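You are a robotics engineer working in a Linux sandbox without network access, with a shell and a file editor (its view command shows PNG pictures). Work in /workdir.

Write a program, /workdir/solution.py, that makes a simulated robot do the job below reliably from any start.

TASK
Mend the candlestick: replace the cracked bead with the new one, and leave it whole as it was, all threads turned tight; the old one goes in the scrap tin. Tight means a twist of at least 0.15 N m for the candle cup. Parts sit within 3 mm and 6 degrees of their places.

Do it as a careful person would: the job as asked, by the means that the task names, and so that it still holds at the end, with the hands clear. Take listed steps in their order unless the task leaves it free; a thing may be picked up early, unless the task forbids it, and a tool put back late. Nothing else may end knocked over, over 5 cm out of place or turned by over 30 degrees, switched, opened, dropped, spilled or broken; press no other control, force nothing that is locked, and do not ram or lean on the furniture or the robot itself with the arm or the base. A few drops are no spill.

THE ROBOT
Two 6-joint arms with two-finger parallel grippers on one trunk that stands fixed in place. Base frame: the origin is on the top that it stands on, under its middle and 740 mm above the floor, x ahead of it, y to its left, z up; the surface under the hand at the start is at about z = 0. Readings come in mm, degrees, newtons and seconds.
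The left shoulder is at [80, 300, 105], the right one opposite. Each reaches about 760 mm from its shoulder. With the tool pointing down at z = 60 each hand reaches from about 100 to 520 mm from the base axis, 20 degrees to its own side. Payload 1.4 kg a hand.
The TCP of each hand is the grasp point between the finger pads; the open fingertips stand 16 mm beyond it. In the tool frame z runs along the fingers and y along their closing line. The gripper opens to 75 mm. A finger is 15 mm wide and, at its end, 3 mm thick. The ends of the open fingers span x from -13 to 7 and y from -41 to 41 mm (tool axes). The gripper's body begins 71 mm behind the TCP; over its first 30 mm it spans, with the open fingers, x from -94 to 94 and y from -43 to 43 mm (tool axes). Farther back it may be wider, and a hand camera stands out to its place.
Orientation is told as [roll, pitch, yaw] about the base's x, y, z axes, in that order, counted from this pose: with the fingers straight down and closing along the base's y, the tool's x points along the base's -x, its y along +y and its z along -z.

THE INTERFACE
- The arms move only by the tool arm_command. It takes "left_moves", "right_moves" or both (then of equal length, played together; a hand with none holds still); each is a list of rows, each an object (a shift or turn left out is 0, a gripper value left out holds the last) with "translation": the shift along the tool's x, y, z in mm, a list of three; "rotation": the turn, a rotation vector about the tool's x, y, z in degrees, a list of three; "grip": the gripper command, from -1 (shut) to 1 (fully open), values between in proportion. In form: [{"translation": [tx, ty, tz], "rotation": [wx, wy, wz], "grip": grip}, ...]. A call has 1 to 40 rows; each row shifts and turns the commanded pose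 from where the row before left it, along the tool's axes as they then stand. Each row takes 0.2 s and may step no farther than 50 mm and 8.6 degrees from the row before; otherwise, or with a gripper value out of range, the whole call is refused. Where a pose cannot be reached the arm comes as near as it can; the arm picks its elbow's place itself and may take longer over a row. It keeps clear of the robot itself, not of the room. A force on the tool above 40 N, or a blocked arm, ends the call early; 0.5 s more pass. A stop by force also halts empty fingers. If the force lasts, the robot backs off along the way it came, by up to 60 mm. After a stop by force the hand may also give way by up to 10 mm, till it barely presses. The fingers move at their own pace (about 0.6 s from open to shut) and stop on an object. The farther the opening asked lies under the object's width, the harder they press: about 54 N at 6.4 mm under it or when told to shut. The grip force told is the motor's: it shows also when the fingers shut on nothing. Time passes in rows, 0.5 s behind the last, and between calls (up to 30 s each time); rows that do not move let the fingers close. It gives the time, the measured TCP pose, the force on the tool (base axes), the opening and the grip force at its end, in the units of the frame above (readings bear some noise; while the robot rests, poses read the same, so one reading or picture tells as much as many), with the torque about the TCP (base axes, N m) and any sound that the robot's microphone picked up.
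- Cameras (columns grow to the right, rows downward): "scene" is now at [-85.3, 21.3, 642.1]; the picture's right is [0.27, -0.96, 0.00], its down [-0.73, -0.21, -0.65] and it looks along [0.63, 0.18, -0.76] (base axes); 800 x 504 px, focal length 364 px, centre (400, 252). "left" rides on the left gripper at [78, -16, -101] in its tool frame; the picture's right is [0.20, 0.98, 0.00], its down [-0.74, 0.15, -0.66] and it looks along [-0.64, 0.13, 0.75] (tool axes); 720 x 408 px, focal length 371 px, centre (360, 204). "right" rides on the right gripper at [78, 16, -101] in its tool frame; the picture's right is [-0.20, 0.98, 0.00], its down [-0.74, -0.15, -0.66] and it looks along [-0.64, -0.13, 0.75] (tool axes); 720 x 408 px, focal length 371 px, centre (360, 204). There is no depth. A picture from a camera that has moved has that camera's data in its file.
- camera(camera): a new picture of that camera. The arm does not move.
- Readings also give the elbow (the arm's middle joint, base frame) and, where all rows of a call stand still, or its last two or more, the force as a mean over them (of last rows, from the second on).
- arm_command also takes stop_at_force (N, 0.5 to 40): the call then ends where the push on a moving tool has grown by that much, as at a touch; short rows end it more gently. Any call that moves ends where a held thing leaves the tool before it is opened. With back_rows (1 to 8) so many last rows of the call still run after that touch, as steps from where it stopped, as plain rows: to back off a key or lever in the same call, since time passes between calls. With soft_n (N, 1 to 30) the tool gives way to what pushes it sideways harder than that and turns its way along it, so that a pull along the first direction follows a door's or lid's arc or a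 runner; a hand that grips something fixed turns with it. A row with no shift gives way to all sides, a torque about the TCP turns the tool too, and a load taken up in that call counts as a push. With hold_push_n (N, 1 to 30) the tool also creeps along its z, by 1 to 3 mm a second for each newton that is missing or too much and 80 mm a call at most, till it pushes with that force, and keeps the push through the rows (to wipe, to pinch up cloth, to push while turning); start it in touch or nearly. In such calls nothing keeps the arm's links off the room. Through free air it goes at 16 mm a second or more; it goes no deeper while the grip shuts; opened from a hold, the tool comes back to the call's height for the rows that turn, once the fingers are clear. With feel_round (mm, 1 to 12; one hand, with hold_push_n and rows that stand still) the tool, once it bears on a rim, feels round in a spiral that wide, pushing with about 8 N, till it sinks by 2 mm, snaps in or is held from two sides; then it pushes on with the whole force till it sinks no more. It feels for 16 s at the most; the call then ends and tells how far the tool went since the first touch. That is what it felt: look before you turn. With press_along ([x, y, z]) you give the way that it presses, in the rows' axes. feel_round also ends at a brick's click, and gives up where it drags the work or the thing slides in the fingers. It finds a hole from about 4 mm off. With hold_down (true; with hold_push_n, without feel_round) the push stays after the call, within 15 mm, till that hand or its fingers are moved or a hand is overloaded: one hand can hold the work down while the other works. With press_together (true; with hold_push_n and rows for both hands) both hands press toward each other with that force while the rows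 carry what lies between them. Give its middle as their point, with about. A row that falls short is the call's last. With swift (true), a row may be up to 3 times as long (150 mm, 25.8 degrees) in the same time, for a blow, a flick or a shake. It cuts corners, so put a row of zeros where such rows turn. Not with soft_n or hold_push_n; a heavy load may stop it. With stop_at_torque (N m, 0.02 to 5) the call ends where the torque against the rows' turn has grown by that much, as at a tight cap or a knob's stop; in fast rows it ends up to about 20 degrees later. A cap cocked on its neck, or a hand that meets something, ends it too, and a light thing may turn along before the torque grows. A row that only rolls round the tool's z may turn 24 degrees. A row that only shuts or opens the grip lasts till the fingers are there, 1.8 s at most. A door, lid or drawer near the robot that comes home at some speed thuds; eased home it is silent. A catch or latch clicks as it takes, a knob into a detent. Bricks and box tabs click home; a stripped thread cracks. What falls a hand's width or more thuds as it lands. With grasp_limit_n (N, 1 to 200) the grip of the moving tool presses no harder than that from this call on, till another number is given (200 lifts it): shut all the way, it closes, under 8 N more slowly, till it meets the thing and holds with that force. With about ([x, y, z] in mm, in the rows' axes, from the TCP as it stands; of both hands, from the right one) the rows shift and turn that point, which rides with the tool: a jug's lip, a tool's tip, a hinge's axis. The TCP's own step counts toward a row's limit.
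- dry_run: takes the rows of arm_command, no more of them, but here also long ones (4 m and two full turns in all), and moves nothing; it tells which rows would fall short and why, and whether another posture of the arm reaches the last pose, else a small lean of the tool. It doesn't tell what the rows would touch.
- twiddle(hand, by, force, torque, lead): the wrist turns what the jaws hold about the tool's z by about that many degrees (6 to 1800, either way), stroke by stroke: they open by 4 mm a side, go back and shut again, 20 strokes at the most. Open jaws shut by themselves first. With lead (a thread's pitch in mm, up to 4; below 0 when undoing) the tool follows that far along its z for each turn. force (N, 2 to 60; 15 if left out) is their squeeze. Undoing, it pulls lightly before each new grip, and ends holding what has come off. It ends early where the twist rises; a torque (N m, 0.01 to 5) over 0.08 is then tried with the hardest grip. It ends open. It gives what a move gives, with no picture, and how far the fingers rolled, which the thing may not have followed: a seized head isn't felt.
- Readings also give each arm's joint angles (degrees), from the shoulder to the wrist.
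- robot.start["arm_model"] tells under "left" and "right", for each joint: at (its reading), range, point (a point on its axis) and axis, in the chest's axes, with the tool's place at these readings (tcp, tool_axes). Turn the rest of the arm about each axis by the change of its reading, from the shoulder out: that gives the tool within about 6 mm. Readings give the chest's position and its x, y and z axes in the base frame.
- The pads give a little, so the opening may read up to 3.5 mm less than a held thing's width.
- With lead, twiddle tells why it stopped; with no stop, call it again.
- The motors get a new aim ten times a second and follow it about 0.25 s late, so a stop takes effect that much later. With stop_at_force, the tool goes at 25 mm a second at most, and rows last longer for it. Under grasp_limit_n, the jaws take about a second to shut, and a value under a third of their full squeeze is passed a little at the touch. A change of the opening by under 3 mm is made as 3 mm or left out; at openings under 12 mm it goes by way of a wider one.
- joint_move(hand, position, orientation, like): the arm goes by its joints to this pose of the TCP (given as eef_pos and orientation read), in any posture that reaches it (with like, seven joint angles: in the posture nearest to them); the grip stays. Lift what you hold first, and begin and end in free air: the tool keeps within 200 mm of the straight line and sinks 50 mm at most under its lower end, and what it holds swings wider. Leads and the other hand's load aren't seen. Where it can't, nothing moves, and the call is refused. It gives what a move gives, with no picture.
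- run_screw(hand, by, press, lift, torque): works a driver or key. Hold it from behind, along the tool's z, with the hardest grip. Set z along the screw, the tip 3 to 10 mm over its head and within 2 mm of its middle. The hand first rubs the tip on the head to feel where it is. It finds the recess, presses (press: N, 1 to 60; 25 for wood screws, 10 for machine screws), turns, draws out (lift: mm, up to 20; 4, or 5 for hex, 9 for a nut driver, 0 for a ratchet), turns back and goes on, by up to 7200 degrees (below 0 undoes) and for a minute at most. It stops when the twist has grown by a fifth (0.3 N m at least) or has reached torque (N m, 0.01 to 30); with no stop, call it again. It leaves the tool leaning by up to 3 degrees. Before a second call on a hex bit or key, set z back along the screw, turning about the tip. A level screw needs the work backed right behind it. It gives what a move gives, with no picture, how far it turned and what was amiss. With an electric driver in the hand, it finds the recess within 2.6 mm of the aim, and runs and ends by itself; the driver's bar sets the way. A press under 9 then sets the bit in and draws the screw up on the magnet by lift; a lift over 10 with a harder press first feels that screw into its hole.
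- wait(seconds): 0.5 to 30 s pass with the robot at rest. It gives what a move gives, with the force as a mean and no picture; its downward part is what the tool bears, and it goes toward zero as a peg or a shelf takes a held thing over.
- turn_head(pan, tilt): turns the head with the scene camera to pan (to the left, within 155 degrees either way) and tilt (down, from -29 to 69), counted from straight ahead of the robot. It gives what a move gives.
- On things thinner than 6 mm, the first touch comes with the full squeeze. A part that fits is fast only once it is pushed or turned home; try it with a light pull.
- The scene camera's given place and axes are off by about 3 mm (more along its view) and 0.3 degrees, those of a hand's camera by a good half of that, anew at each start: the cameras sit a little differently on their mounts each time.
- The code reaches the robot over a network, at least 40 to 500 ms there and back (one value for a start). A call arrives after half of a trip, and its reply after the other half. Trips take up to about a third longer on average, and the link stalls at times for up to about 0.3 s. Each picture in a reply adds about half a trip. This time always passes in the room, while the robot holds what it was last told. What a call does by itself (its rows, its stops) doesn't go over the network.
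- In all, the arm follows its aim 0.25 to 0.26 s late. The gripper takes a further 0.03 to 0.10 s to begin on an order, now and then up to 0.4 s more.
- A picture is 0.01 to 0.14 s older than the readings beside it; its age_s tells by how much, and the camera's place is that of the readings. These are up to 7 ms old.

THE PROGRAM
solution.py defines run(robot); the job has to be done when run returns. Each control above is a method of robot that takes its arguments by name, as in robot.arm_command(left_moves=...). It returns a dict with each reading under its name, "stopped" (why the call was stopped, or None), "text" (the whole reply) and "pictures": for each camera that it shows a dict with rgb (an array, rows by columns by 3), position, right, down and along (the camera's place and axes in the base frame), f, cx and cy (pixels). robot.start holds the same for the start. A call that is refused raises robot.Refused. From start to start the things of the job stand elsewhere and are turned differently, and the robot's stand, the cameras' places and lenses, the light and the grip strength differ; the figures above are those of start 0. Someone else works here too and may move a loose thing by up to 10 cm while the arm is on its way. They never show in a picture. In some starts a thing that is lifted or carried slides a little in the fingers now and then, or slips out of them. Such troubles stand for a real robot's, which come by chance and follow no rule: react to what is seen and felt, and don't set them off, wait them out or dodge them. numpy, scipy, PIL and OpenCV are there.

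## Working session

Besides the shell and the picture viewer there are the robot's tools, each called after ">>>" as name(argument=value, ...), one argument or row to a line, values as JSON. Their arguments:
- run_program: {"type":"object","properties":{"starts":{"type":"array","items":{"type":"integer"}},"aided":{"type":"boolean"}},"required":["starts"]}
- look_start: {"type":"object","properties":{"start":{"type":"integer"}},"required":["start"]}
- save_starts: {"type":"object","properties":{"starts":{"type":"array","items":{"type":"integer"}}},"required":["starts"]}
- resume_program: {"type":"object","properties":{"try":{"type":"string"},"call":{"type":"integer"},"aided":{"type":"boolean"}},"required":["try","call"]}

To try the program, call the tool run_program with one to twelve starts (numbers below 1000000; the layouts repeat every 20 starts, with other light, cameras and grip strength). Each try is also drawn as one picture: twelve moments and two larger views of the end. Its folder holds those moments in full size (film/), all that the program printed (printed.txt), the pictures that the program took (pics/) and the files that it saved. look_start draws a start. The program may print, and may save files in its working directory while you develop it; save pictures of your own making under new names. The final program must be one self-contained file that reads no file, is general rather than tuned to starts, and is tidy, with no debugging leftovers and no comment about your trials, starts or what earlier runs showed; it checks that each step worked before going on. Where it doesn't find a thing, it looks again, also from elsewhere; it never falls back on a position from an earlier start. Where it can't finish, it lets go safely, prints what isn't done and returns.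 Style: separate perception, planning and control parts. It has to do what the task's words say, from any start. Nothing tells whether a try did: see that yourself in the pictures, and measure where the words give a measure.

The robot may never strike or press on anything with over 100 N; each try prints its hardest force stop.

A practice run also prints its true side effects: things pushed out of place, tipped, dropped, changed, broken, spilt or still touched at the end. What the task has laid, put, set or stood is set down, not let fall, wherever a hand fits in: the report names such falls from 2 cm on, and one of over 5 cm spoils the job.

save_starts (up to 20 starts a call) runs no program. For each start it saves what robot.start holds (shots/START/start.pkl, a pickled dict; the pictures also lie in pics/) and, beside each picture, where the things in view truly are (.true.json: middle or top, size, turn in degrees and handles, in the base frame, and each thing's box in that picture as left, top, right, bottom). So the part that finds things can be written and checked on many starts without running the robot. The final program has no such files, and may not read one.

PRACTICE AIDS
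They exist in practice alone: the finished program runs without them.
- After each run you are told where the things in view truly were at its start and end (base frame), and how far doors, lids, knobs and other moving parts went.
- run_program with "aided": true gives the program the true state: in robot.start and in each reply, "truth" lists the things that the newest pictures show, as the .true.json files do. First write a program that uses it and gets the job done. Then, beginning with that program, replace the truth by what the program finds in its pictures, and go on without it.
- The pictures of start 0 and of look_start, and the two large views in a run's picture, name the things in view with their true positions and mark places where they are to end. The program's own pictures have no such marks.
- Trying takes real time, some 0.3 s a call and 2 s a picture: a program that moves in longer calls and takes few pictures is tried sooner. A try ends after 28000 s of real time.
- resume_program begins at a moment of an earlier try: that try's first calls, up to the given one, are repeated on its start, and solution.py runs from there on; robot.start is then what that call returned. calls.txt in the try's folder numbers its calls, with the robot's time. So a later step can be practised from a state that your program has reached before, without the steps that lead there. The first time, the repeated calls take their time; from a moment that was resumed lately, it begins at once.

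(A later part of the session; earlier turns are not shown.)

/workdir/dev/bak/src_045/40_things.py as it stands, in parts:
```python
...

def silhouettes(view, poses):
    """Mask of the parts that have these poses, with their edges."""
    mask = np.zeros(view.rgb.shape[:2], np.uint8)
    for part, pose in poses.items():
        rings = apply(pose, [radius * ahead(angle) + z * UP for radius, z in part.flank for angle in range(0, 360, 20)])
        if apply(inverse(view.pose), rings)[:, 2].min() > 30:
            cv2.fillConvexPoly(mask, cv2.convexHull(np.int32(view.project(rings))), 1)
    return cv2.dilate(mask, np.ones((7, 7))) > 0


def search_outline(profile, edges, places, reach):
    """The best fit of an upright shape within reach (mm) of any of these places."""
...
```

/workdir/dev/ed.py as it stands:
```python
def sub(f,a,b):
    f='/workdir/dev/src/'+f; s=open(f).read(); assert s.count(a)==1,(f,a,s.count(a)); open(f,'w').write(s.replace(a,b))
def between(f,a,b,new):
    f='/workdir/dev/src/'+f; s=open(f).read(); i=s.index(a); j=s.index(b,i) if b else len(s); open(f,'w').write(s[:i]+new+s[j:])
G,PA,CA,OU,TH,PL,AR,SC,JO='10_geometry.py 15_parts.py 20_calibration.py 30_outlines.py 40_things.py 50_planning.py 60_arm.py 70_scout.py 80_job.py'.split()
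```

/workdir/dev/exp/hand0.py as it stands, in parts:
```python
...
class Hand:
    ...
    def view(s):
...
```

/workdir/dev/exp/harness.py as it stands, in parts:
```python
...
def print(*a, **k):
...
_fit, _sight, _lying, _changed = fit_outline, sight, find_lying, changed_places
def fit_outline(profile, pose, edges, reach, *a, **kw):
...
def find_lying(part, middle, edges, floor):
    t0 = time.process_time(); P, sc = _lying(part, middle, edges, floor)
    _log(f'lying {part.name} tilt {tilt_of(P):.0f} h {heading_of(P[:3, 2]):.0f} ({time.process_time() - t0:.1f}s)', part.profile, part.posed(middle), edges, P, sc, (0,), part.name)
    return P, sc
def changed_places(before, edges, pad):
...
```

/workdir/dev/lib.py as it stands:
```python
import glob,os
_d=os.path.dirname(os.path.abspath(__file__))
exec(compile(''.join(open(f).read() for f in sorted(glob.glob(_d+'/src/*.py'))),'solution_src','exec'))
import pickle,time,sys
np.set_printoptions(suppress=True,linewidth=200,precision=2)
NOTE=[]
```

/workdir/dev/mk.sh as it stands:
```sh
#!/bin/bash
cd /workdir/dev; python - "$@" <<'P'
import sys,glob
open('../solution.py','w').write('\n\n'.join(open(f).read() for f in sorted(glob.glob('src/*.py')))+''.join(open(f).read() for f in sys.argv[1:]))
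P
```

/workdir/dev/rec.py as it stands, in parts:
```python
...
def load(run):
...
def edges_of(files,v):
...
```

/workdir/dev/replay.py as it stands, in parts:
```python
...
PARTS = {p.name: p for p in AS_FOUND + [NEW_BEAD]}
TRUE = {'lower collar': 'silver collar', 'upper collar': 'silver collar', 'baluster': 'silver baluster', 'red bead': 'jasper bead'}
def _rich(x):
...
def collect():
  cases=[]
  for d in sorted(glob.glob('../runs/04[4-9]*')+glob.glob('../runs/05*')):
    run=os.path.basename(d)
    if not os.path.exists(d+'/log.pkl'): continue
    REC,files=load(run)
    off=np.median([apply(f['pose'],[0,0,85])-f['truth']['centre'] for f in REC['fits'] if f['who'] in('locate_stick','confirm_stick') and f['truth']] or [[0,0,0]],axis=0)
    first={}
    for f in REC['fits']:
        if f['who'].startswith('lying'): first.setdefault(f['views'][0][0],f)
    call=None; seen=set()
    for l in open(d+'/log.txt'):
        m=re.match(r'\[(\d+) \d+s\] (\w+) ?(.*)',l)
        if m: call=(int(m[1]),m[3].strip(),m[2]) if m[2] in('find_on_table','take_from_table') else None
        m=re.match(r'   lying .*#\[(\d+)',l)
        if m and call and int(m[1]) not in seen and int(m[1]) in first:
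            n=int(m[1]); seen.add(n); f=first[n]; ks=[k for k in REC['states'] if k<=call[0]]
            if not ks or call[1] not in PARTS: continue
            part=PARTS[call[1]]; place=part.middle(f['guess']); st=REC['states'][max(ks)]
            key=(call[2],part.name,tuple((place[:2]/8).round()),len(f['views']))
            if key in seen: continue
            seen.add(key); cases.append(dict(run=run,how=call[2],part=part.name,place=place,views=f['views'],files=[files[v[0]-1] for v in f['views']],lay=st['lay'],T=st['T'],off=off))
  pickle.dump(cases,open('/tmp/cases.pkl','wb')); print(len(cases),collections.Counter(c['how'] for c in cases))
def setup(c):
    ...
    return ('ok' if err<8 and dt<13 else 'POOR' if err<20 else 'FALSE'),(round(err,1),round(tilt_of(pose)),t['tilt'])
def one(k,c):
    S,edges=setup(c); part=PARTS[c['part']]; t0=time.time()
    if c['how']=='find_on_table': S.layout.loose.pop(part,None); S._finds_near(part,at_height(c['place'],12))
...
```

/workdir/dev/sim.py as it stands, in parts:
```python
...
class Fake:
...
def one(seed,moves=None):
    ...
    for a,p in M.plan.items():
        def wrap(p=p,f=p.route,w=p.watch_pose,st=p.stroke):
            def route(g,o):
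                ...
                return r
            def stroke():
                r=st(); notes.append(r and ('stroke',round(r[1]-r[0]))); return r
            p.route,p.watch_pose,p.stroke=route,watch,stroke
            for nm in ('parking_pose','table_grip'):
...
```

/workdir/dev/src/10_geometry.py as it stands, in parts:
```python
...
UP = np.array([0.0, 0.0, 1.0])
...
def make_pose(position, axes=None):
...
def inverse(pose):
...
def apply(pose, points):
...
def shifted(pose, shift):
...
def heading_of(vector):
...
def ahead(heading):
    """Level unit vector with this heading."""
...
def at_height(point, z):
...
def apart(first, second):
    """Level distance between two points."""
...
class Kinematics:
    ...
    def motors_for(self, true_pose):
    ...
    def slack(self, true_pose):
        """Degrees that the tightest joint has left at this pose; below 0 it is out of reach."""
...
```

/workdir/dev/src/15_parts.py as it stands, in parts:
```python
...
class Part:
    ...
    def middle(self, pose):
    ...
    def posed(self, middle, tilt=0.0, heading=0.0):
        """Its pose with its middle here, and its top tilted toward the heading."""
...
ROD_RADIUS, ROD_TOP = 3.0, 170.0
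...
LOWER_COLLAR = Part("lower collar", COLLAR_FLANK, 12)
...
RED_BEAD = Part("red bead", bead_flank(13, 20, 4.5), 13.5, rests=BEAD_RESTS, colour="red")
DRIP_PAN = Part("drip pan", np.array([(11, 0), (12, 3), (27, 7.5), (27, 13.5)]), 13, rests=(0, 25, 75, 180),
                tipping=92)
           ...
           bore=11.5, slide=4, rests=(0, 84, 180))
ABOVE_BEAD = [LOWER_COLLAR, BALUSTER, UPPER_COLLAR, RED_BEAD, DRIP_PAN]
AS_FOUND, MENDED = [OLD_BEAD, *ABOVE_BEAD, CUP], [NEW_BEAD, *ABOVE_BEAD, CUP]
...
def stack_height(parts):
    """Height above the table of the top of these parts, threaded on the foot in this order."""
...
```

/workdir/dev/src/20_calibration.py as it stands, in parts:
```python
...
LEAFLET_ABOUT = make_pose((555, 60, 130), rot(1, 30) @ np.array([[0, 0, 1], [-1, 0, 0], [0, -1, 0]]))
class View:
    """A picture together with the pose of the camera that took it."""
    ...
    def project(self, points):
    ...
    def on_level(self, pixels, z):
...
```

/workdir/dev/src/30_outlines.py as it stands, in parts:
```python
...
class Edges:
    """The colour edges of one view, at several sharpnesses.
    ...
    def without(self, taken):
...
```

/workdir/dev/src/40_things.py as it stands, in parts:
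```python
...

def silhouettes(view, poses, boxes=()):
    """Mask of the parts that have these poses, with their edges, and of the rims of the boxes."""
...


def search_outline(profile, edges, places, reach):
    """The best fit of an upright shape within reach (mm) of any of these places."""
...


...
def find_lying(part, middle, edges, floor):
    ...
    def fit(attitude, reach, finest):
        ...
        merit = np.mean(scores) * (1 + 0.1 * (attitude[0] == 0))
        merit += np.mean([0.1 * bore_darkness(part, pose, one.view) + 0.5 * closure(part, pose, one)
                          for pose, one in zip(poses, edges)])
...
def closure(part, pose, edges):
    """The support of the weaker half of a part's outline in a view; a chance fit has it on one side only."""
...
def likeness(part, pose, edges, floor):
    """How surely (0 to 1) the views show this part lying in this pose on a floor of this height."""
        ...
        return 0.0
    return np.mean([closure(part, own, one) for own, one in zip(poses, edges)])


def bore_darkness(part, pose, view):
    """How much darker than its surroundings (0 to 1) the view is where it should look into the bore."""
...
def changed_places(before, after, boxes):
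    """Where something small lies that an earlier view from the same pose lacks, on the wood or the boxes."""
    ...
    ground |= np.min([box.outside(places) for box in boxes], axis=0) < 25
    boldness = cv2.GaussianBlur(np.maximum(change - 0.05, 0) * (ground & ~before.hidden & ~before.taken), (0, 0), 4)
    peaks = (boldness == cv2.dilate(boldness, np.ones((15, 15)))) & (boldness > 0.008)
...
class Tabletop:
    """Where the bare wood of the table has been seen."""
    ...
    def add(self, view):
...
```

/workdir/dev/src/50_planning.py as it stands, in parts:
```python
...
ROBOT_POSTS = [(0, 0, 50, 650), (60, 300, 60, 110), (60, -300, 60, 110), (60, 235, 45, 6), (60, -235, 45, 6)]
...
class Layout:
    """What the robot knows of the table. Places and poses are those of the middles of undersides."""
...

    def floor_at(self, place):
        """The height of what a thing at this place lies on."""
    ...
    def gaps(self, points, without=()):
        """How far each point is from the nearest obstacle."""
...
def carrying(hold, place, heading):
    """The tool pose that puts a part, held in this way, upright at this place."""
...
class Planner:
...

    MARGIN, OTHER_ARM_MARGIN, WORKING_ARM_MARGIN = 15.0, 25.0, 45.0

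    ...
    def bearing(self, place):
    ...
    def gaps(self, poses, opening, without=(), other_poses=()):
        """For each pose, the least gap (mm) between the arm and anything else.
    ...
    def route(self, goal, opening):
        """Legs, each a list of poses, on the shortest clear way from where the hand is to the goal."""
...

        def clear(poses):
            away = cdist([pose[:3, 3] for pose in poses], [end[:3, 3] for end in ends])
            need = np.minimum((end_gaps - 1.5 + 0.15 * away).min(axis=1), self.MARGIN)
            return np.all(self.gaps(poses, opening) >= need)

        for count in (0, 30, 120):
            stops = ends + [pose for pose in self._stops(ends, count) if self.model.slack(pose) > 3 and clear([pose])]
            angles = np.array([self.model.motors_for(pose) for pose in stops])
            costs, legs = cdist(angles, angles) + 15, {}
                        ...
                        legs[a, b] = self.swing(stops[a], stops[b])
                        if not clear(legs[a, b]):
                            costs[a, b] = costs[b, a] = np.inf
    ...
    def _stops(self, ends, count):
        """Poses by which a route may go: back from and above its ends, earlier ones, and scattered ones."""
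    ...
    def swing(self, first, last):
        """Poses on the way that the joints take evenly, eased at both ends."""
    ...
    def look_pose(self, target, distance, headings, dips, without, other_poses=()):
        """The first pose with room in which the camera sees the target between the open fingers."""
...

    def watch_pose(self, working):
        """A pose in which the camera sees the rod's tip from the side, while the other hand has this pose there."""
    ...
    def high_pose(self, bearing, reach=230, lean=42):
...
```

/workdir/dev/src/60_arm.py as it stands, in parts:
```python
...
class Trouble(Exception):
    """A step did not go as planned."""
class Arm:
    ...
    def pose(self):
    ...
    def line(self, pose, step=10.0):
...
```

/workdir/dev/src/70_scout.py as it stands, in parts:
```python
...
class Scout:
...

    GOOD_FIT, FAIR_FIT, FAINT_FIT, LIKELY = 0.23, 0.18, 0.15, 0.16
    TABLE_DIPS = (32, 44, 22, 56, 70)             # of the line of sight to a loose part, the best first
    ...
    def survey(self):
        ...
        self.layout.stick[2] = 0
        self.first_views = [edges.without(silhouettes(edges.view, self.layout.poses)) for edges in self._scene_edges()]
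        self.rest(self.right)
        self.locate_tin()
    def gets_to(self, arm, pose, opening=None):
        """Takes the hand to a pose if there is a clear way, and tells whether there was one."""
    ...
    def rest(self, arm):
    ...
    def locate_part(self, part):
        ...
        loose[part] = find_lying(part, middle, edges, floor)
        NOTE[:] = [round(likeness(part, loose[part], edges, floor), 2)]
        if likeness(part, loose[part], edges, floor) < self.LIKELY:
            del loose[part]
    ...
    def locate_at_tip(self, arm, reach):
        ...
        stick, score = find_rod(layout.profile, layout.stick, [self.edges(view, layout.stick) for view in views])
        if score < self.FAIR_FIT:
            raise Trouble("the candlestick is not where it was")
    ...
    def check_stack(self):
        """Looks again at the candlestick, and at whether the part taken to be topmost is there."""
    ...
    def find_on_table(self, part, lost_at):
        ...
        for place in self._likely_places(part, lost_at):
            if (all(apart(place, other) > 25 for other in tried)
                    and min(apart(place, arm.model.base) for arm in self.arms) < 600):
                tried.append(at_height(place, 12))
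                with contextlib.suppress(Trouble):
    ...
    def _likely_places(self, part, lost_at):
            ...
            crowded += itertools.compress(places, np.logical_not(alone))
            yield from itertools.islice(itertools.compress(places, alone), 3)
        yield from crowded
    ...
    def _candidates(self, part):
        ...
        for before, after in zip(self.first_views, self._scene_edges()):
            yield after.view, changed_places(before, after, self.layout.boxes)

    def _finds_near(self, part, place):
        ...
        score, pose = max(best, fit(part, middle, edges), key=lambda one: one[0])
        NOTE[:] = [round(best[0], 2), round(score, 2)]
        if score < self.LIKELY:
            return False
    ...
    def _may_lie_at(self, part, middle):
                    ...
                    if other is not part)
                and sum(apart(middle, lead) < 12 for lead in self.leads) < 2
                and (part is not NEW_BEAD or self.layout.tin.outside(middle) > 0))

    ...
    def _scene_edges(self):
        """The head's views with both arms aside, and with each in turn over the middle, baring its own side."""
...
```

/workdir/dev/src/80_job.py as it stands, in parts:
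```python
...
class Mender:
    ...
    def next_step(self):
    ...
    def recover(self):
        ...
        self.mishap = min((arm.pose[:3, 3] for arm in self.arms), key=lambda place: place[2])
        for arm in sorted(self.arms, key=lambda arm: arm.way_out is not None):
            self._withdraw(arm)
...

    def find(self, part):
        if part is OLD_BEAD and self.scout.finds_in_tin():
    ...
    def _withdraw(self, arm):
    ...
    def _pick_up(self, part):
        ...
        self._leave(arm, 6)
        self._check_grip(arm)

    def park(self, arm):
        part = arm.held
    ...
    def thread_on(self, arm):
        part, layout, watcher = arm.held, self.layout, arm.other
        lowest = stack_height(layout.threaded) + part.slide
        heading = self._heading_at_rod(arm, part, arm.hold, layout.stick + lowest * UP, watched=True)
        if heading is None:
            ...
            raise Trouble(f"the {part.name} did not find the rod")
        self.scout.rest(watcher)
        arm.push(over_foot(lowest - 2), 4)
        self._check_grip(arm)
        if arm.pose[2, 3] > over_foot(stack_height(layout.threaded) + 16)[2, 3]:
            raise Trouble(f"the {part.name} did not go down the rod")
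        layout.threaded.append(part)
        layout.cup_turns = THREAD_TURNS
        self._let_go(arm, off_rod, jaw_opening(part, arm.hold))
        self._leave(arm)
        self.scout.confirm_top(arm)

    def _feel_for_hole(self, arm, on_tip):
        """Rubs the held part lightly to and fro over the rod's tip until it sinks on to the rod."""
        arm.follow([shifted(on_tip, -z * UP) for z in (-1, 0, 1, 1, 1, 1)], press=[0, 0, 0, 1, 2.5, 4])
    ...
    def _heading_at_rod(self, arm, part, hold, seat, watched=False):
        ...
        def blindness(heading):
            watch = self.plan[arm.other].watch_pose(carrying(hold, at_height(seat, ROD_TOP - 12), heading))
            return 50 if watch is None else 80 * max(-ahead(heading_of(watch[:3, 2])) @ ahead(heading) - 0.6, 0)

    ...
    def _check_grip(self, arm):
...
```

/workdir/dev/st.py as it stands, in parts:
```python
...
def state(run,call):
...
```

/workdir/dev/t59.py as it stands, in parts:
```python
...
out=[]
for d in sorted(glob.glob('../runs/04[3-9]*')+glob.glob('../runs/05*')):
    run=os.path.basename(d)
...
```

```bash
cd /workdir/dev; cat > /tmp/e.py <<'E'
from ed import *
sub(SC,"        NOTE[:] = [round(likeness(part, loose[part], edges, floor), 2)]\n","")
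sub(SC,"        NOTE[:] = [round(best[0], 2), round(score, 2)]\n","")
E
PYTHONPATH=. python /tmp/e.py
cat > t61.py <<'E'
from st import *
R,M=state('046_start51',682); S=M.scout
g=S.go
def go(a,p,o=None):
    print('go',a.side,p[:3,3].round(),round(heading_of(p[:3,2])),'gaps',S.plan[a].gaps([a.goal_pose,p],75),'motors',a.model.motors_for(p).round()); t=time.time(); g(a,p,o); print('  ',time.time()-t,len(S.plan[a].trail))
S.go=M.go=go
try: M.next_step()
except Trouble as e: print(e)
P=S.plan[M.left]
for k in P.trail: print(k[:3,3].round(),P.gaps([k],75))
sw=P.swing(M.left.goal_pose,P.trail[-1]); print(P.gaps(sw,75))
sw=P.swing(M.left.goal_pose,P.high_pose(35)); print(P.gaps(sw,75))
E
./py t61.py
```

```text
go right [183.  62. 213.] 71 gaps [40.35 24.24] motors [70. -5. 98. 40. 89. -4.]
   0.05308699607849121 1
go left [ 97. 189. 199.] -62 gaps [96.83 34.92] motors [101. -58. 121.  75. 118.  31.]
   0.20589137077331543 2
the lower collar slipped out of the jaws
[248. 432. 260.] [96.83]
[212. 406. 260.] [76.31]
[35.14 35.82 36.95 38.5  34.52 27.48 23.07 24.03 32.14 44.16 54.48 57.31 60.18 62.44 64.72 66.97 69.12 71.11 72.87 74.32 75.4  76.08 76.31]
[35.22 36.13 37.63 39.69 31.05 21.83 15.01 14.63 23.74 34.34 46.67 63.49 71.29 75.41 79.44 82.9  86.17 89.16 91.78 93.92 95.52 96.51 96.84]
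```

```bash
cd /workdir/dev; cat >> t61.py <<'E'
a=M.right; print(a.held, a.pose[:3,3], a.opening)
a.held=LOWER_COLLAR; R.r['right_grip_width']=27; 
a.line(shifted(a.goal_pose,-34*UP)); print(a.pose[:3,3])
sw=P.swing(M.left.goal_pose,P.trail[-1]); print(P.gaps(sw,75))
sw=P.swing(M.left.goal_pose,P.high_pose(35)); print(P.gaps(sw,75))
print(P.route(P.high_pose(35),75) is None)
E
./py t61.py | tail -6; sed -n 429,438p ../runs/046_start51/log.txt | cut -c1-150;  sed -n 453,460p ../runs/046_start51/log.txt | cut -c1-150; sed -n '682,706p' ../runs/046_start51/calls.txt | cut -c1-150
```

```text
Part(name='lower collar', flank=array([[14,  0],
       [14, 12]]), grip_height=12, lean=45.0, bore=3.7, slide=0.0, rests=(0, 90), tipping=126.0, colour='silver') [182.19  63.53 212.13] 75.0
[183.35  62.15 179.18]
[35.14 35.82 36.95 38.5  40.46 42.59 40.74 42.06 49.15 51.74 54.48 57.31 60.18 62.44 64.72 66.97 69.12 71.11 72.87 74.32 75.4  76.08 76.31]
[35.22 36.13 37.63 39.69 42.27 38.53 33.17 33.05 38.07 42.15 50.78 63.83 71.29 75.41 79.44 82.9  86.17 89.16 91.78 93.92 95.52 96.51 96.84]
False
[682 1787s] thread_on right lower collar
Trouble: the left hand has no clear way.
[683 1792s] recover
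   locate_stick #[177, 178] 0.37 at [184.8  68.1   2.8] d [-0.2  0.2  2.8] | candlestick foot err [-15.2   0.1   2.8] t0 y-67.0
[690 1822s] thread_on right lower collar
   find_rod #[179] 0.44 at [189.2  66.2  -0.3] d [ 0.   0.  -3.1] | candlestick foot err [-10.8  -1.8  -0.3] t0 y-67.0
   find_rod #[180] 0.44 at [189.1  66.1   1.6] d [-0.1 -0.1 -1.2] | candlestick foot err [-10.9  -1.9   1.6] t0 y-67.0
   find_in_jaws #[180] 0.25 at [183.6  66.3 183.3] d [-0.6 -1.9  3.1] | silver collar err [-11.4  -0.7   0.3] t179 y-12.0
   find_in_jaws #[179] 0.26 at [184.7  65.8 183.8] d [ 1.1 -0.5  0.5] | silver collar err [-10.3  -1.2   0.8] t179 y-12.0
   offset [-5.  -0.1 11.7] ('true', ([-5., -1.]), np.float64(13.0), 179) hold [-0.6 -0.6  4.5]
Trouble: the left hand has no clear way.
[706 1846s] recover
Trouble: the left hand has no clear way.
[706 1846s] recover
Trouble: the left hand has no clear way.
[706 1846s] recover
Trouble: the left hand has no clear way.
[706 1846s] recover
682 1786.7 s arm_command
683 1792.3 s arm_command
684 1805.8 s arm_command
685 1812.4 s arm_command
686 1812.7 s camera
687 1817.5 s arm_command
688 1820.5 s arm_command
689 1822.2 s arm_command
690 1822.5 s camera
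691 1830.2 s arm_command
692 1832.2 s arm_command
693 1833.8 s arm_command
694 1834.1 s camera
695 1834.5 s camera
696 1836.1 s arm_command
697 1836.4 s camera
698 1836.8 s camera
699 1838.8 s arm_command
700 1839.8 s arm_command
701 1840.8 s arm_command
702 1842.8 s arm_command
703 1843.9 s arm_command
704 1845.9 s arm_command
705 1846.2 s camera
706 1846.6 s camera
```

```bash
cd /workdir/dev; python - <<'E'
import pickle
o=pickle.load(open('../runs/046_start51/log.pkl','rb')); print(sorted(o['states'])[-5:])
s=o['states'][682]; print(s['R']['hold'], s['L']['goal'], s['R']['goal'], s['L']['failures'], s['lay']['stick'], [(k,v[:3,3].round()) for k,v in s['lay']['loose'].items()])
for f in o['fits'][-3:]: print(f['who'],[(a[0][:3,3].round(),a[1]) for a in f['arms']], f['arms'][0][0][:3,2])
E
sed -i 's/^R,M=state.*/R,M=state("046_start51",int(sys.argv[1])); S=M.scout; R.r["right_grip_width"]=27/' t61.py; ./py t61.py 682; ./py t61.py 690
```

```text
[602, 660, 669, 682, 690]
[[-7.04158270e-01  2.66231241e-03 -7.10038057e-01  9.52008464e+00]
 [ 1.43788604e-03  9.99996267e-01  2.32354184e-03 -1.39412510e-02]
 [ 7.10041593e-01  6.15187392e-04 -7.04159469e-01  1.75356986e+01]
 [ 0.00000000e+00  0.00000000e+00  0.00000000e+00  1.00000000e+00]] [-35.15389855 -30.10104113 100.27569931  63.10162564  91.35616435
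   0.84758905] [-24.43643967 -21.61167886 142.03037034  35.06969821  49.85179106
 -59.26298248] [] [184.93639528  67.92394474   1.82876367] [(('PART', 'candle cup'), array([347., 211.,  -4.])), (('PART', 'drip pan'), array([371.,  65.,  -4.])), (('PART', 'red bead'), array([336., 451.,  -4.])), (('PART', 'upper collar'), array([288., 518.,  -4.])), (('PART', 'baluster'), array([261., 142.,  11.]))]
find_in_jaws [(array([ 81., 117., 169.]), 75.0), (array([187.,  63., 175.]), 26.9)] [ 0.70216051 -0.42161015 -0.57377304]
find_in_jaws [(array([ 81., 117., 169.]), 75.0), (array([187.,  63., 175.]), 26.9)] [ 0.70216051 -0.42161015 -0.57377304]
confirm_part [(array([ 81., 117., 169.]), 75.0), (array([ 336., -232.,   50.]), 49.8)] [ 0.70216051 -0.42161015 -0.57377304]
go right [183.  62. 213.] 71 gaps [40.35 24.24] motors [70. -5. 98. 40. 89. -4.]
   0.0474848747253418 1
go left [ 80. 116. 170.] -32 gaps [96.83 26.56] motors [123. -28. 122.  82. 147.  92.]
the left hand has no clear way
go right [183.  63. 214.] 71 gaps [94.45 25.23] motors [70. -5. 97. 41. 89. -4.]
   0.06677079200744629 1
go left [ 80. 116. 171.] -32 gaps [27.76 26.7 ] motors [123. -28. 122.  82. 147.  92.]
   0.015669822692871094 1
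go left [248. 432. 260.] 35 gaps [26.71 96.84] motors [-35. -30. 100.  63.  91.   1.]
the left hand has no clear way
[ 49. 134. 155.] [27.76]
[27.04 27.91 29.08 30.29 28.46 27.76]
[ 27.19  27.51  14.6    1.67 -11.03 -24.96 -22.17 -26.79 -14.61  21.85  57.29  69.39  89.8   91.71  91.32  92.03  93.5   95.14  96.38  96.84]
Part(name='lower collar', flank=array([[14,  0],
       [14, 12]]), grip_height=12, lean=45.0, bore=3.7, slide=0.0, rests=(0, 90), tipping=126.0, colour='silver') [183.2   62.14 179.84] 27
[183.19  62.15 145.81]
[27.04 27.91 29.08 30.29 28.46 27.76]
[ 27.19  27.51  14.6    1.65 -21.51 -33.01 -28.8  -25.6   -9.68  28.37  52.34  67.58  90.11  91.71  91.32  92.03  93.5   95.14  96.38  96.84]
TrueTraceback (most recent call last):
  File "/workdir/dev/t61.py", line 11, in <module>
    sw=P.swing(M.left.goal_pose,P.trail[-1]); print(P.gaps(sw,75))
                                ~~~~~~~^^^^
IndexError: list index out of range
```

```bash
cd /workdir/dev; cat > /tmp/e.py <<'E'
from ed import *
# 1, 2: recovery order, resting, several watch poses
between(JO,'        for arm in sorted(self.arms, key=lambda arm: arm.way_out is not None):','    def find(self, part):','''        idle, working = sorted(self.arms, key=lambda arm: arm.way_out is not None)
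        with contextlib.suppress(Trouble):        # the working hand may stand in its way
            self._withdraw(idle)
        self._withdraw(working)
        self._withdraw(idle)
        if self.surveyed:
            self.scout.check_stack()
            for arm in self.arms:
                self.scout.rest(arm)

''')
between(JO,'        lowest = stack_height(layout.threaded) + part.slide\n','        self._check_grip(arm)\n        arm.way_out = arm.goal_pose\n        for _ in range(4)','''        self.scout.rest(watcher)
        lowest = stack_height(layout.threaded) + part.slide
        heading = self._heading_at_rod(arm, part, arm.hold, layout.stick + lowest * UP, watched=True)

        def over_foot(height):
            return carrying(arm.hold, layout.stick + height * UP, heading)

        watches = self.plan[watcher].watch_poses(over_foot(ROD_TOP - 12)) if heading is not None else []
        if not (heading is not None and self.scout.gets_to(arm, over_foot(self.CLEAR_OF_ROD))
                and any(self.scout.gets_to(watcher, watch, watcher.FULL_OPENING) for watch in watches)):
            self.grip_spoilt = True
            raise Trouble("the hands have no room at the candlestick")
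''')
sub(JO,'''            watch = self.plan[arm.other].watch_pose(carrying(hold, at_height(seat, ROD_TOP - 12), heading))
''','''            working = carrying(hold, at_height(seat, ROD_TOP - 12), heading)
            watch = next(self.plan[arm.other].watch_poses(working), None)
''')
between(PL,'    def watch_pose(','    def stroke(','''    def watch_poses(self, working):
        """Poses in which the camera sees the rod's tip from the side, while the other hand has this pose there."""
        target = self.layout.stick + 150 * UP
        headings = self.bearing(target) + np.arange(-60, 61, 10)
        along = {heading: ahead(heading) @ ahead(heading_of(working[:3, 2])) for heading in headings}
        headings = sorted((h for h in headings if -0.88 < along[h] < 0.35), key=lambda h: abs(along[h] + 0.3))
        poses = (self.look_pose(target, distance, [heading], (12, 24, 2), ["stack"], [working])
                 for heading in headings for distance in (240, 200, 280))
        return (pose for pose in poses if pose is not None)

''')
sub(PL,"        def clear(poses):\n","        def clear(poses, margin):\n")
sub(PL,"0.15 * away).min(axis=1), self.MARGIN)","0.15 * away).min(axis=1), margin)")
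sub(PL,'''        for count in (0, 30, 120):
            stops = ends + [pose for pose in self._stops(ends, count) if self.model.slack(pose) > 3 and clear([pose])]
''','''        for count, margin in ((0, 15), (30, 15), (120, 15), (100, 7)):
            stops = ends + [pose for pose in self._stops(ends, count)
                            if self.model.slack(pose) > 3 and clear([pose], margin)]
''')
sub(PL,"if not clear(legs[a, b]):","if not clear(legs[a, b], margin):")
sub(PL,"    MARGIN, OTHER_ARM_MARGIN, WORKING_ARM_MARGIN = 15.0, 25.0, 45.0","    OTHER_ARM_MARGIN, WORKING_ARM_MARGIN = 25.0, 45.0")
sub(PA,"rests=(0, 25, 75, 180),","rests=(0, 25, 75, 165, 180),")
E
PYTHONPATH=. python /tmp/e.py; grep -n "MARGIN" src/*.py
sed -i 's/w=p.watch_pose,/w=p.watch_poses,/; s/p.route,p.watch_pose,p.stroke=route,watch,stroke/p.route,p.stroke=route,stroke/' sim.py
./py t61.py 682 2>&1 | head -12; ./py replay.py 149
```

```text
src/50_planning.py:182:    OTHER_ARM_MARGIN, WORKING_ARM_MARGIN = 25.0, 45.0
src/50_planning.py:203:        margin = self.WORKING_ARM_MARGIN if other_poses else self.OTHER_ARM_MARGIN
go left [248. 432. 260.] 35 gaps [26.57 96.84] motors [-35. -30. 100.  63.  91.   1.]
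   0.6306972503662109 6
[248. 432. 260.] [96.83]
[207. 362. 282.] [80.4]
[104. 160. 140.] [32.11]
[ 80. 116. 170.] [26.57]
[104. 160. 140.] [32.11]
[166. 375. 260.] [55.7]
[93.77 85.67 75.34 65.27 58.15 55.69]
[96.83 96.84]
None [165.62  10.28  94.98] 50.0
[165.62  10.36  60.98]
149 POOR 046_start47 find drip_pan [144, 145] (np.float64(8.9), 10, 169) 15
```

```bash
cd /workdir/dev; cat t58.py | head -20; ./py t58.py 046_start47 144 145
```

```text
from rec import *
# t58 RUN n n n : plain pictures side by side
REC,files=load(sys.argv[1]); ims=[]
for n in map(int,sys.argv[2:]):
    im=np.array(Image.open(files[n-1]).convert('RGB')); o=np.zeros((504,800,3),np.uint8); o[:im.shape[0],:im.shape[1]]=im; cv2.putText(o,str(n),(3,14),0,.5,(255,255,0)); ims.append(o)
cv2.imwrite('/tmp/o.png',np.vstack([np.hstack((ims+[ims[0]*0])[i:i+2]) for i in range(0,len(ims),2)])[...,::-1])
```

View /tmp/o.png

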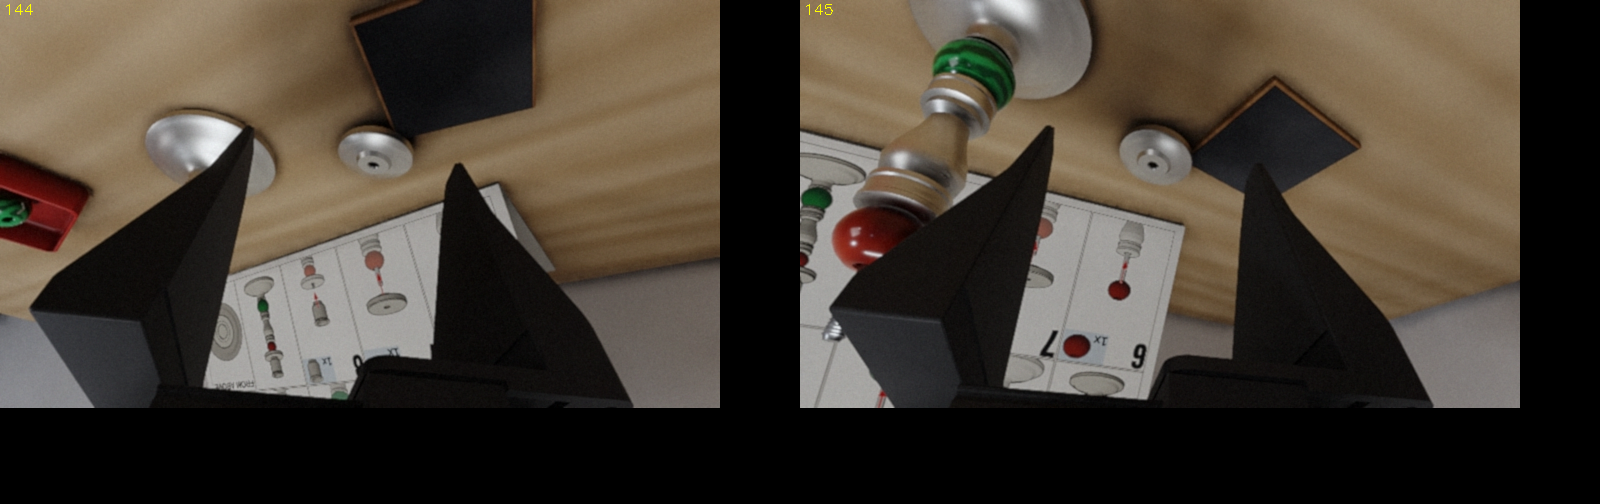

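```bash
cd /workdir/dev; cat > t62.py <<'E'
from replay import *
cases=pickle.load(open('/tmp/cases.pkl','rb'))
def merits(k):
    c=cases[k]; S,edges=setup(c); part=PARTS[c['part']]
    t=min([t for v in c['views'] for t in v[5] if t['name']==TRUE.get(part.name,part.name)],key=lambda t:apart(t['centre'],c['place'])); mid=np.array(t['centre'])+c['off']
    out=[]
    for tilt in (0,10,25,165,170,180):
        best=None
        for h in range(0,360,20) if tilt%180 else [0]:
            poses, scores = zip(*(fit_outline(part.profile, part.posed(mid, tilt,h), [one], (9, 9, 0), one.view.pose[:3, :3], .5) for one in edges))
            b=np.mean([bore_darkness(part,p,o.view) for p,o in zip(poses,edges)]); cl=np.mean([closure(part,p,o) for p,o in zip(poses,edges)])
            m=(np.mean(scores)*(1+.1*(tilt==0))+.1*b+.5*cl,np.mean(scores),b,cl)
            best=max(best or m,m)
        out.append(f'{tilt}:'+'/'.join(f'{x:.2f}' for x in best))
    print(k,t['tilt'],len(edges),*out,flush=True)
for k in map(int,sys.argv[1:]): merits(k)
E
grep -h drip_pan /tmp/r1 /tmp/r2 | awk '{print $1,$2,$4,$6,$7,$8,$9,$10,$11,$12}' | sort -n | head -50; ./py t62.py 149
```

```text
7 ok take [150, 151] (np.float64(4.7), 0, 0) 0.55 2
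18 ok take [119, 120] (np.float64(2.6), 0, 0) 0.55 2
26 ok take [90, 91] (np.float64(4.6), 0, 0) 0.59 2
35 ok take [104, 105] (np.float64(6.8), 0, 0) 0.55 2
52 ok take [164, 165] (np.float64(2.8), 0, 0) 0.61 2
63 ok take [117, 118] (np.float64(3.0), 0, 0) 0.57 2
93 ok take [127, 128] (np.float64(3.2), 0, 0) 0.54 1
116 ok find [156] (np.float64(3.9), 0, 0) 0.47 0.47 5
123 ok take [219, 220] (np.float64(4.6), 0, 0) 0.54 1
136 ok take [128, 129] (np.float64(3.0), 0, 0) 0.58 1
148 ok take [136, 137] (np.float64(4.0), 0, 0) 0.56 1
149 POOR find [144, 145] (np.float64(8.9), 10, 169) 0.48 0.48
187 FALSE find [131] (np.float64(86.0), 20, 0) 0.21 0.21 6
188 FALSE find [135] (np.float64(91.9), 20, 0) 0.17 0.17 10
189 ok find [138, 139] (np.float64(7.3), 0, 0) 0.58 0.58
196 ok take [203, 204] (np.float64(7.2), 0, 0) 0.57 1
149 169 2 0:0.51/0.37/0.00/0.21 10:0.81/0.58/0.00/0.46 25:0.51/0.36/0.08/0.29 165:0.70/0.44/0.88/0.34 170:0.79/0.50/0.87/0.40 180:0.51/0.33/0.69/0.23
```

```bash
cd /workdir/dev; ./py t62.py 7 18 26 35 52 63 116 189 196 2>&1 | cut -c1-200
```

```text
7 0 2 0:1.07/0.64/0.79/0.56 10:0.57/0.42/0.20/0.25 25:0.47/0.33/0.48/0.18 165:0.40/0.27/0.36/0.18 170:0.41/0.31/0.00/0.19 180:0.57/0.42/0.00/0.28
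18 0 2 0:1.07/0.65/0.86/0.55 10:0.59/0.43/0.28/0.27 25:0.44/0.32/0.35/0.17 165:0.44/0.28/0.68/0.19 170:0.41/0.31/0.00/0.20 180:0.57/0.43/0.02/0.27
26 0 2 0:1.12/0.66/0.90/0.59 10:0.62/0.44/0.21/0.32 25:0.46/0.34/0.35/0.18 165:0.41/0.29/0.28/0.18 170:0.41/0.31/0.00/0.20 180:0.59/0.45/0.01/0.28
35 0 2 0:1.06/0.63/0.87/0.56 10:0.60/0.45/0.08/0.29 25:0.44/0.34/0.22/0.17 165:0.46/0.29/0.75/0.19 170:0.41/0.32/0.00/0.18 180:0.52/0.40/0.01/0.23
52 0 2 0:1.11/0.65/0.91/0.60 10:0.65/0.43/0.58/0.31 25:0.58/0.39/0.62/0.24 165:0.44/0.27/0.90/0.18 170:0.44/0.29/0.46/0.21 180:0.57/0.42/0.06/0.29
63 0 2 0:1.02/0.64/0.62/0.51 10:0.67/0.48/0.11/0.36 25:0.49/0.37/0.27/0.19 165:0.43/0.31/0.25/0.19 170:0.45/0.34/0.00/0.22 180:0.54/0.42/0.01/0.24
116 0 1 0:0.91/0.55/0.74/0.46 10:0.58/0.42/0.04/0.31 25:0.36/0.28/0.00/0.14 165:0.38/0.23/0.60/0.18 170:0.42/0.32/0.00/0.21 180:0.55/0.42/0.00/0.27
189 0 2 0:0.99/0.59/0.78/0.53 10:0.65/0.45/0.38/0.33 25:0.48/0.32/0.41/0.23 165:0.41/0.28/0.46/0.18 170:0.41/0.29/0.39/0.17 180:0.48/0.36/0.00/0.23
196 0 2 0:1.12/0.66/0.90/0.59 10:0.65/0.44/0.51/0.31 25:0.48/0.34/0.21/0.23 165:0.47/0.28/0.87/0.20 170:0.44/0.31/0.31/0.20 180:0.50/0.39/0.00/0.21
```

```bash
cd /workdir/dev; cat rec.py; sed -n 1,200p src/10_geometry.py | grep -n -A45 "^class View"; grep -h "changed" ../runs/04[3-6]*/log.txt | wc -l
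```

```text
from lib import *
from sheet import sheet
from PIL import Image
def load(run):
    d=f'../runs/{run}'; REC=pickle.load(open(d+'/log.pkl','rb'))
    files=sorted([f for f in glob.glob(d+'/pics/*.png') if not os.path.basename(f).startswith('000_')],key=lambda f:int(os.path.basename(f).split('_')[0]))
    return REC,files
def edges_of(files,v):
    n,pose,f,c,mask,truth=v; rgb=np.array(Image.open(files[n-1]).convert('RGB'))
    view=View(dict(rgb=rgb,f=f,cx=c[0]+.5,cy=c[1]+.5),pose); view.truth=truth; view.n=n
    return Edges(view,np.unpackbits(mask)[:rgb.shape[0]*rgb.shape[1]].reshape(rgb.shape[:2])>0)
def overlay(e,shapes,crop=None,zoom=1):
    im=e.view.rgb.copy(); im[e.hidden]=(im[e.hidden]*0.8+[0,0,40]).astype(np.uint8)
    im=cv2.resize(im,None,fx=zoom,fy=zoom,interpolation=cv2.INTER_CUBIC)
    for prof,P,col in shapes:
        pts,_=outline(prof,apply(inverse(P),e.view.origin),2.0)
        for p in (e.view.project(apply(P,pts))+.5)*zoom-.5:
            if np.abs(p).max()<5000: cv2.circle(im,tuple(int(round(x)) for x in p),0 if zoom<2 else 1,col,-1)
    if crop:
        c,w,h=crop; x,y=(e.view.project(c)*zoom).astype(int); im=cv2.copyMakeBorder(im,999,999,999,999,cv2.BORDER_CONSTANT)[y+999-h*zoom//2:y+999+h*zoom//2,x+999-w*zoom//2:x+999+w*zoom//2].copy()
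    cv2.putText(im,str(e.view.n),(3,14),0,.5,(255,255,0)); return im
146
```

```bash
cd /workdir/dev; grep -n -A42 "^class View" src/*.py | cut -d- -f3- | head -60; sed -n 1,25p src/10_geometry.py
```

```text
src/20_calibration.py:9:class View:
    """A picture together with the pose of the camera that took it."""

    def __init__(self, picture, pose=None):
        self.rgb = np.ascontiguousarray(picture["rgb"], np.uint8)
        self.pose = read_camera_pose(picture) if pose is None else pose
        self.focal = picture["f"]
        self.centre = np.array([picture["cx"], picture["cy"]]) - 0.5
        self.size = np.array(self.rgb.shape[1::-1])

    @property
    def origin(self):
        return self.pose[:3, 3]

    def project(self, points):
        local = apply(inverse(self.pose), points)
        return self.centre + self.focal * local[..., :2] / np.maximum(local[..., 2:], 1.0)

    def rays(self, pixels):
        flat = (np.asarray(pixels, float) - self.centre) / self.focal
        return np.concatenate([flat, np.ones_like(flat[..., :1])], axis=-1) @ self.pose[:3, :3].T

    def on_level(self, pixels, z):
        rays = self.rays(pixels)
        return self.origin + rays * (z - self.origin[2]) / np.minimum(rays[..., 2:], -1e-3)

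    def shows(self, pixels, margin=2):
        return np.all((pixels >= margin) & (pixels < self.size - margin), axis=-1)

    def homography(self, plane):
        """From the x, y of a plane, given as a pose whose axes may be scaled, to pixels."""
        lens = np.array([[self.focal, 0, self.centre[0]], [0, self.focal, self.centre[1]], [0, 0, 1]])
        return lens @ (inverse(self.pose) @ plane)[:3][:, [0, 1, 3]]


def map_points(homography, points):
    mapped = np.c_[points, np.ones(len(points))] @ homography.T
    return mapped[:, :2] / mapped[:, 2:]


class Calibration:
    """Bundle adjustment of both arms' errors on the print of the leaflet, which is flat.

import contextlib
import copy
import itertools
from dataclasses import dataclass, replace

import cv2
import numpy as np
from scipy import ndimage, sparse
from scipy.sparse.csgraph import dijkstra
from scipy.spatial.distance import cdist
from scipy.spatial.transform import Rotation

# ======================================================================================
# Geometry: poses are 4 x 4 matrices, lengths are in mm and angles in degrees.
# ======================================================================================

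UP = np.array([0.0, 0.0, 1.0])
FINGERS_DOWN = np.diag([-1.0, 1.0, -1.0])


def rot(axis, angle):
    """Rotation matrix about the x (0), y (1) or z (2) axis."""
    c, s = np.cos(np.radians(angle)), np.sin(np.radians(angle))
    i, j = (axis + 1) % 3, (axis + 2) % 3
    matrix = np.eye(3)
```

```bash
cd /workdir/dev; cat > /tmp/e.py <<'E'
from ed import *
sub(CA,'''    def homography(self, plane):''','''    def painted_over(self, mask):
        """This view with the masked pixels filled in from round about."""
        view = copy.copy(self)
        view.rgb = cv2.inpaint(self.rgb, np.uint8(mask), 3, cv2.INPAINT_TELEA)
        return view

    def homography(self, plane):''')
sub(SC,'''        self.first_views = [edges.without(silhouettes(edges.view, self.layout.poses)) for edges in self._scene_edges()]
''','''        self.first_views = [Edges(edges.view.painted_over(silhouettes(edges.view, self.layout.poses)), edges.hidden)
                            for edges in self._scene_edges()]
''')
sub(SC,'''            yield after.view, changed_places(before, after, self.layout.boxes)
''','''            known = silhouettes(after.view, self.layout.poses | {ROD: make_pose(self.layout.stick)})
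            yield after.view, changed_places(before, after.without(known), self.layout.boxes)
''')
sub(TH,"(ground & ~before.hidden & ~before.taken)","(ground & ~before.hidden & ~after.taken)")
between(TH,'def silhouettes(','def search_outline','''def silhouettes(view, poses):
    """Mask of the parts that have these poses, with their edges."""
    mask = np.zeros(view.rgb.shape[:2], np.uint8)
    for part, pose in poses.items():
        points = apply(pose, [radius * ahead(angle) + z * UP for radius, z in part.flank for angle in range(0, 360, 20)])
        if apply(inverse(view.pose), points)[:, 2].min() > 30:
            cv2.fillConvexPoly(mask, cv2.convexHull(np.int32(view.project(points))), 1)
    return cv2.dilate(mask, np.ones((7, 7))) > 0


''')
sub(PA,'''ABOVE_BEAD = [''','''ROD = Part("rod", np.array([(ROD_RADIUS, 0), (ROD_RADIUS, ROD_TOP)]), ROD_TOP)
ABOVE_BEAD = [''')
sub(TH,"0.1 * bore_darkness(part, pose, one.view)","0.2 * bore_darkness(part, pose, one.view)")
sub(TH,"    return np.mean([closure(part, own, one) for own, one in zip(poses, edges)])\n","    return np.mean([closure(part, own, one) for own, one in zip(poses, edges)]) * (0.8 if len(edges) == 1 else 1)\n")
sub(SC,"GOOD_FIT, FAIR_FIT, FAINT_FIT, LIKELY = 0.23, 0.18, 0.15, 0.16","GOOD_FIT, FAIR_FIT, FAINT_FIT = 0.23, 0.18, 0.15")
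sub(SC,"edges, floor) < self.LIKELY:","edges, floor) < self.FAINT_FIT:")
sub(SC,"if score < self.LIKELY:","if score < self.FAIR_FIT:")
sub(SC,'''            if (all(apart(place, other) > 25 for other in tried)
                    and min(apart(place, arm.model.base) for arm in self.arms) < 600):
''','''            if (all(apart(place, other) > 25 for other in tried) and self.layout.is_on_table(place)
                    and min(apart(place, arm.model.base) for arm in self.arms) < 600):
''')
sub(SC,'''                and sum(apart(middle, lead) < 12 for lead in self.leads) < 2
''','''                and self.layout.is_on_table(middle) and sum(apart(middle, lead) < 12 for lead in self.leads) < 2
''')
sub(PL,'''    def floor_at(self, place):''','''    def is_on_table(self, place):
        return (place[0] > -90 and place[1] < self.wall + 15
                and all(apart(place, (x, y)) > radius - 15 for x, y, radius, top in ROBOT_POSTS if top > 50))

    def floor_at(self, place):''')
E
PYTHONPATH=. python /tmp/e.py; grep -n -A3 "def apart" src/10_geometry.py
cat > t63.py <<'E'
from replay import *
# rank of the lost part among the changed places, old and new
def old_changed(before,after,boxes): return changed_places(before,after.without(before.taken),boxes)
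tot=[]
for d in sorted(glob.glob('../runs/04[3-9]*')+glob.glob('../runs/05*')):
    run=os.path.basename(d)
    if not os.path.exists(d+'/log.pkl'): continue
    REC,files=load(run)
    if 'first' not in REC: continue
    off=np.median([apply(f['pose'],[0,0,85])-f['truth']['centre'] for f in REC['fits'] if f['who'] in('locate_stick','confirm_stick') and f['truth']] or [[0,0,0]],axis=0)
    views={v[0]:v for v in REC['views']}; firsts={}
    for dct,h,t in REC['first']: v=View.__new__(View); vars(v).update(dct); firsts[v.n]=Edges(v,h,t)
    call=None; done=set()
    for l in open(d+'/log.txt'):
        m=re.match(r'\[(\d+) \d+s\] (\w+) ?(.*)',l)
        if m: call=(int(m[1]),m[3].strip()) if m[2]=='find_on_table' else None
        m=re.match(r'   changed (\d+) (\d+)',l)
        if not(m and call and call[1] in PARTS) or int(m[1]) not in firsts or int(m[2]) not in views: continue
        part=PARTS[call[1]]; st=REC['states'][max(k for k in REC['states'] if k<=call[0])]; lay=Layout(LEAFLET_ABOUT,Tabletop(),[],{}); vars(lay).update(_rich(st['lay']))
        b=firsts[int(m[1])]; v=views[int(m[2])]; a=edges_of(files,v[:4]+(np.packbits(b.hidden),v[5]))
        ts=[t for t in v[5] if 'centre' in t and t['name']==TRUE.get(part.name,part.name) and t['centre'][2]<38 and not any(o.flank is part.flank and apart(o.middle(p),t['centre']+off)<15 for o,p in lay.loose.items())]
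        if not ts: continue
        key=(part.name,m[1],tuple(ts[0]['centre']))
        if key in done: continue
        done.add(key)
        def rank(places):
            known = [(other.middle(pose), other.radius + 10) for other, pose in lay.loose.items()]+[(lay.stick + 12 * UP, 45), (lay.tin.place + 18 * UP, 15)]
            known = [(a.view.on_level(a.view.project(point), 12), radius) for point, radius in known]
            alone=[all(apart(place, at) > radius for at, radius in known) for place in places]
            for k,p in enumerate(places):
                if min(apart(p,t['centre']+off) for t in ts)<30: return f"{sum(alone[:k]) if alone[k] else 'c'+str(k-sum(alone[:k]))}/{sum(alone)}+{len(alone)-sum(alone)}"
            return f'-/{sum(alone)}+{len(alone)-sum(alone)}'
        nb=Edges(b.view.painted_over(b.taken),b.hidden)
        print(run,part.name,m[1],m[2],ts[0]['centre'][:2],rank(old_changed(b,a,lay.boxes)),rank(changed_places(nb,a.without(silhouettes(a.view,lay.poses|{ROD:make_pose(lay.stick)})),lay.boxes)),flush=True)
E
./py t63.py
```

```text
80:def apart(first, second):
81-    """Level distance between two points."""
82-    return np.hypot(first[0] - second[0], first[1] - second[1])
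83-Traceback (most recent call last):
  File "/workdir/dev/t63.py", line 12, in <module>
    for dct,h,t in REC['first']: v=View.__new__(View); vars(v).update(dct); firsts[v.n]=Edges(v,h,t)
        ^^^^^^^
ValueError: too many values to unpack (expected 3)
```

```bash
cd /workdir/dev; sed -i "s/    if 'first' not in REC: continue/    if 'first' not in REC or len(REC['first'][0])!=3: continue/" t63.py; ./py t63.py
```

```text
Traceback (most recent call last):
  File "/workdir/dev/t63.py", line 19, in <module>
    part=PARTS[call[1]]; st=REC['states'][max(k for k in REC['states'] if k<=call[0])]; lay=Layout(LEAFLET_ABOUT,Tabletop(),[],{}); vars(lay).update(_rich(st['lay']))
                                                                                                                                                     ^^^^^
NameError: name '_rich' is not defined
```

```bash
cd /workdir/dev; sed -i "s/^from replay import \*/from replay import *\nfrom replay import _rich/" t63.py; ./py t63.py
```

```text
046_start45 upper collar 27 111 [361.0, 123.0] 0/8+4 1/13+1
046_start47 drip pan 27 143 [370.0, 226.0] 0/13+3 0/17+1
046_start48 candle cup 26 35 [186.0, 218.0] 0/7+0 0/8+0
046_start48 candle cup 27 52 [186.0, 218.0] 0/10+0 0/12+0
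046_start48 candle cup 28 57 [186.0, 218.0] 0/11+0 0/13+0
046_start48 drip pan 26 130 [304.0, 149.0] 1/11+0 2/12+0
046_start49 candle cup 27 38 [119.0, 284.0] 0/6+0 0/6+0
046_start49 upper collar 27 52 [264.0, 122.0] -/8+2 0/10+0
046_start49 upper collar 28 69 [264.0, 122.0] -/11+2 1/15+0
046_start49 upper collar 29 74 [264.0, 122.0] -/7+2 0/9+0
046_start49 lower collar 27 113 [398.0, -152.0] 1/8+5 2/11+1
046_start49 upper collar 27 154 [261.0, 115.0] -/9+3 1/10+1
046_start49 upper collar 28 160 [261.0, 115.0] -/8+3 1/9+1
046_start49 upper collar 29 161 [261.0, 115.0] -/7+3 1/10+1
046_start51 upper collar 27 44 [270.0, 111.0] 10/18+4 2/23+0
046_start51 upper collar 28 51 [270.0, 111.0] 2/15+3 0/20+0
046_start51 baluster 27 64 [371.0, 97.0] -/17+3 2/24+0
046_start51 baluster 28 71 [371.0, 97.0] -/18+3 1/23+0
046_start51 baluster 29 97 [371.0, 97.0] -/19+4 2/29+0
046_start51 lower collar 27 133 [270.0, 123.0] -/12+6 2/19+0
046_start51 lower collar 28 140 [270.0, 123.0] -/8+5 2/16+0
046_start51 lower collar 29 143 [270.0, 123.0] -/16+6 3/24+0
046_start52 baluster 27 54 [388.0, 193.0] 0/6+5 0/10+1
046_start52 lower collar 27 64 [284.0, 257.0] 0/11+6 1/17+1
```

```bash
cd /workdir/dev; cat > /tmp/e.py <<'E'
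from ed import *
sub(SC,"itertools.compress(places, alone), 3)","itertools.compress(places, alone), 4)")
sub(TH,'''        points = apply(pose, [radius * ahead(angle) + z * UP for radius, z in part.flank for angle in range(0, 360, 20)])
''','''        rings = [radius * ahead(angle) + z * UP for radius, z in part.flank for angle in range(0, 360, 20)]
        points = apply(pose, rings)
''')
f='/workdir/dev/exp/harness.py'; s=open(f).read()
s=s.replace("t0 = time.process_time(); P, sc = _lying(part, middle, edges, floor)","t0 = time.process_time(); P = _lying(part, middle, edges, floor); sc = likeness(part, P, edges, floor)").replace("""(0,), part.name)
    return P, sc""","""(0,), part.name)
    return P""")
open(f,'w').write(s)
f='/workdir/dev/replay.py'; s=open(f).read()
s=s.replace("def one(k,c):\n","_lk=lib.likeness\ndef _noted(part,*a):\n    r=_lk(part,*a); lib.NOTE[:]=[round(max([r]+lib.NOTE),2)] if part.name==CUR[0] else lib.NOTE; return r\nlib.likeness=_noted; CUR=[None]\ndef one(k,c):\n    lib.NOTE[:]=[]; CUR[0]=c['part']\n")
open(f,'w').write(s)
E
PYTHONPATH=. python /tmp/e.py; cp /tmp/r1 /tmp/r1_prev; cp /tmp/r2 /tmp/r2_prev; cat rpall.sh; ./py replay.py 149 187; ./mk.sh exp/harness.py exp/drops.py; mkdir -p bak/src_047; cp src/*.py bak/src_047; (nohup ./rpall.sh > /tmp/rp.out 2>&1 &)
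```

```text
(OMP_NUM_THREADS=1 python replay.py half 0 > /tmp/r1 2>&1 &  OMP_NUM_THREADS=1 python replay.py half 1 > /tmp/r2 2>&1; wait); sort -n /tmp/r1 /tmp/r2 > /tmp/r; awk '{print $4,$2}' /tmp/r | sort | uniq -c | tr '\n' ';'; echo; grep -v " ok \| none " /tmp/r | cut -c1-150
149 POOR 046_start47 find drip_pan [144, 145] (np.float64(8.9), 10, 169) 0.48 14
187 none 046_start48 find drip_pan [131] (131, 0) 0.17 6
```

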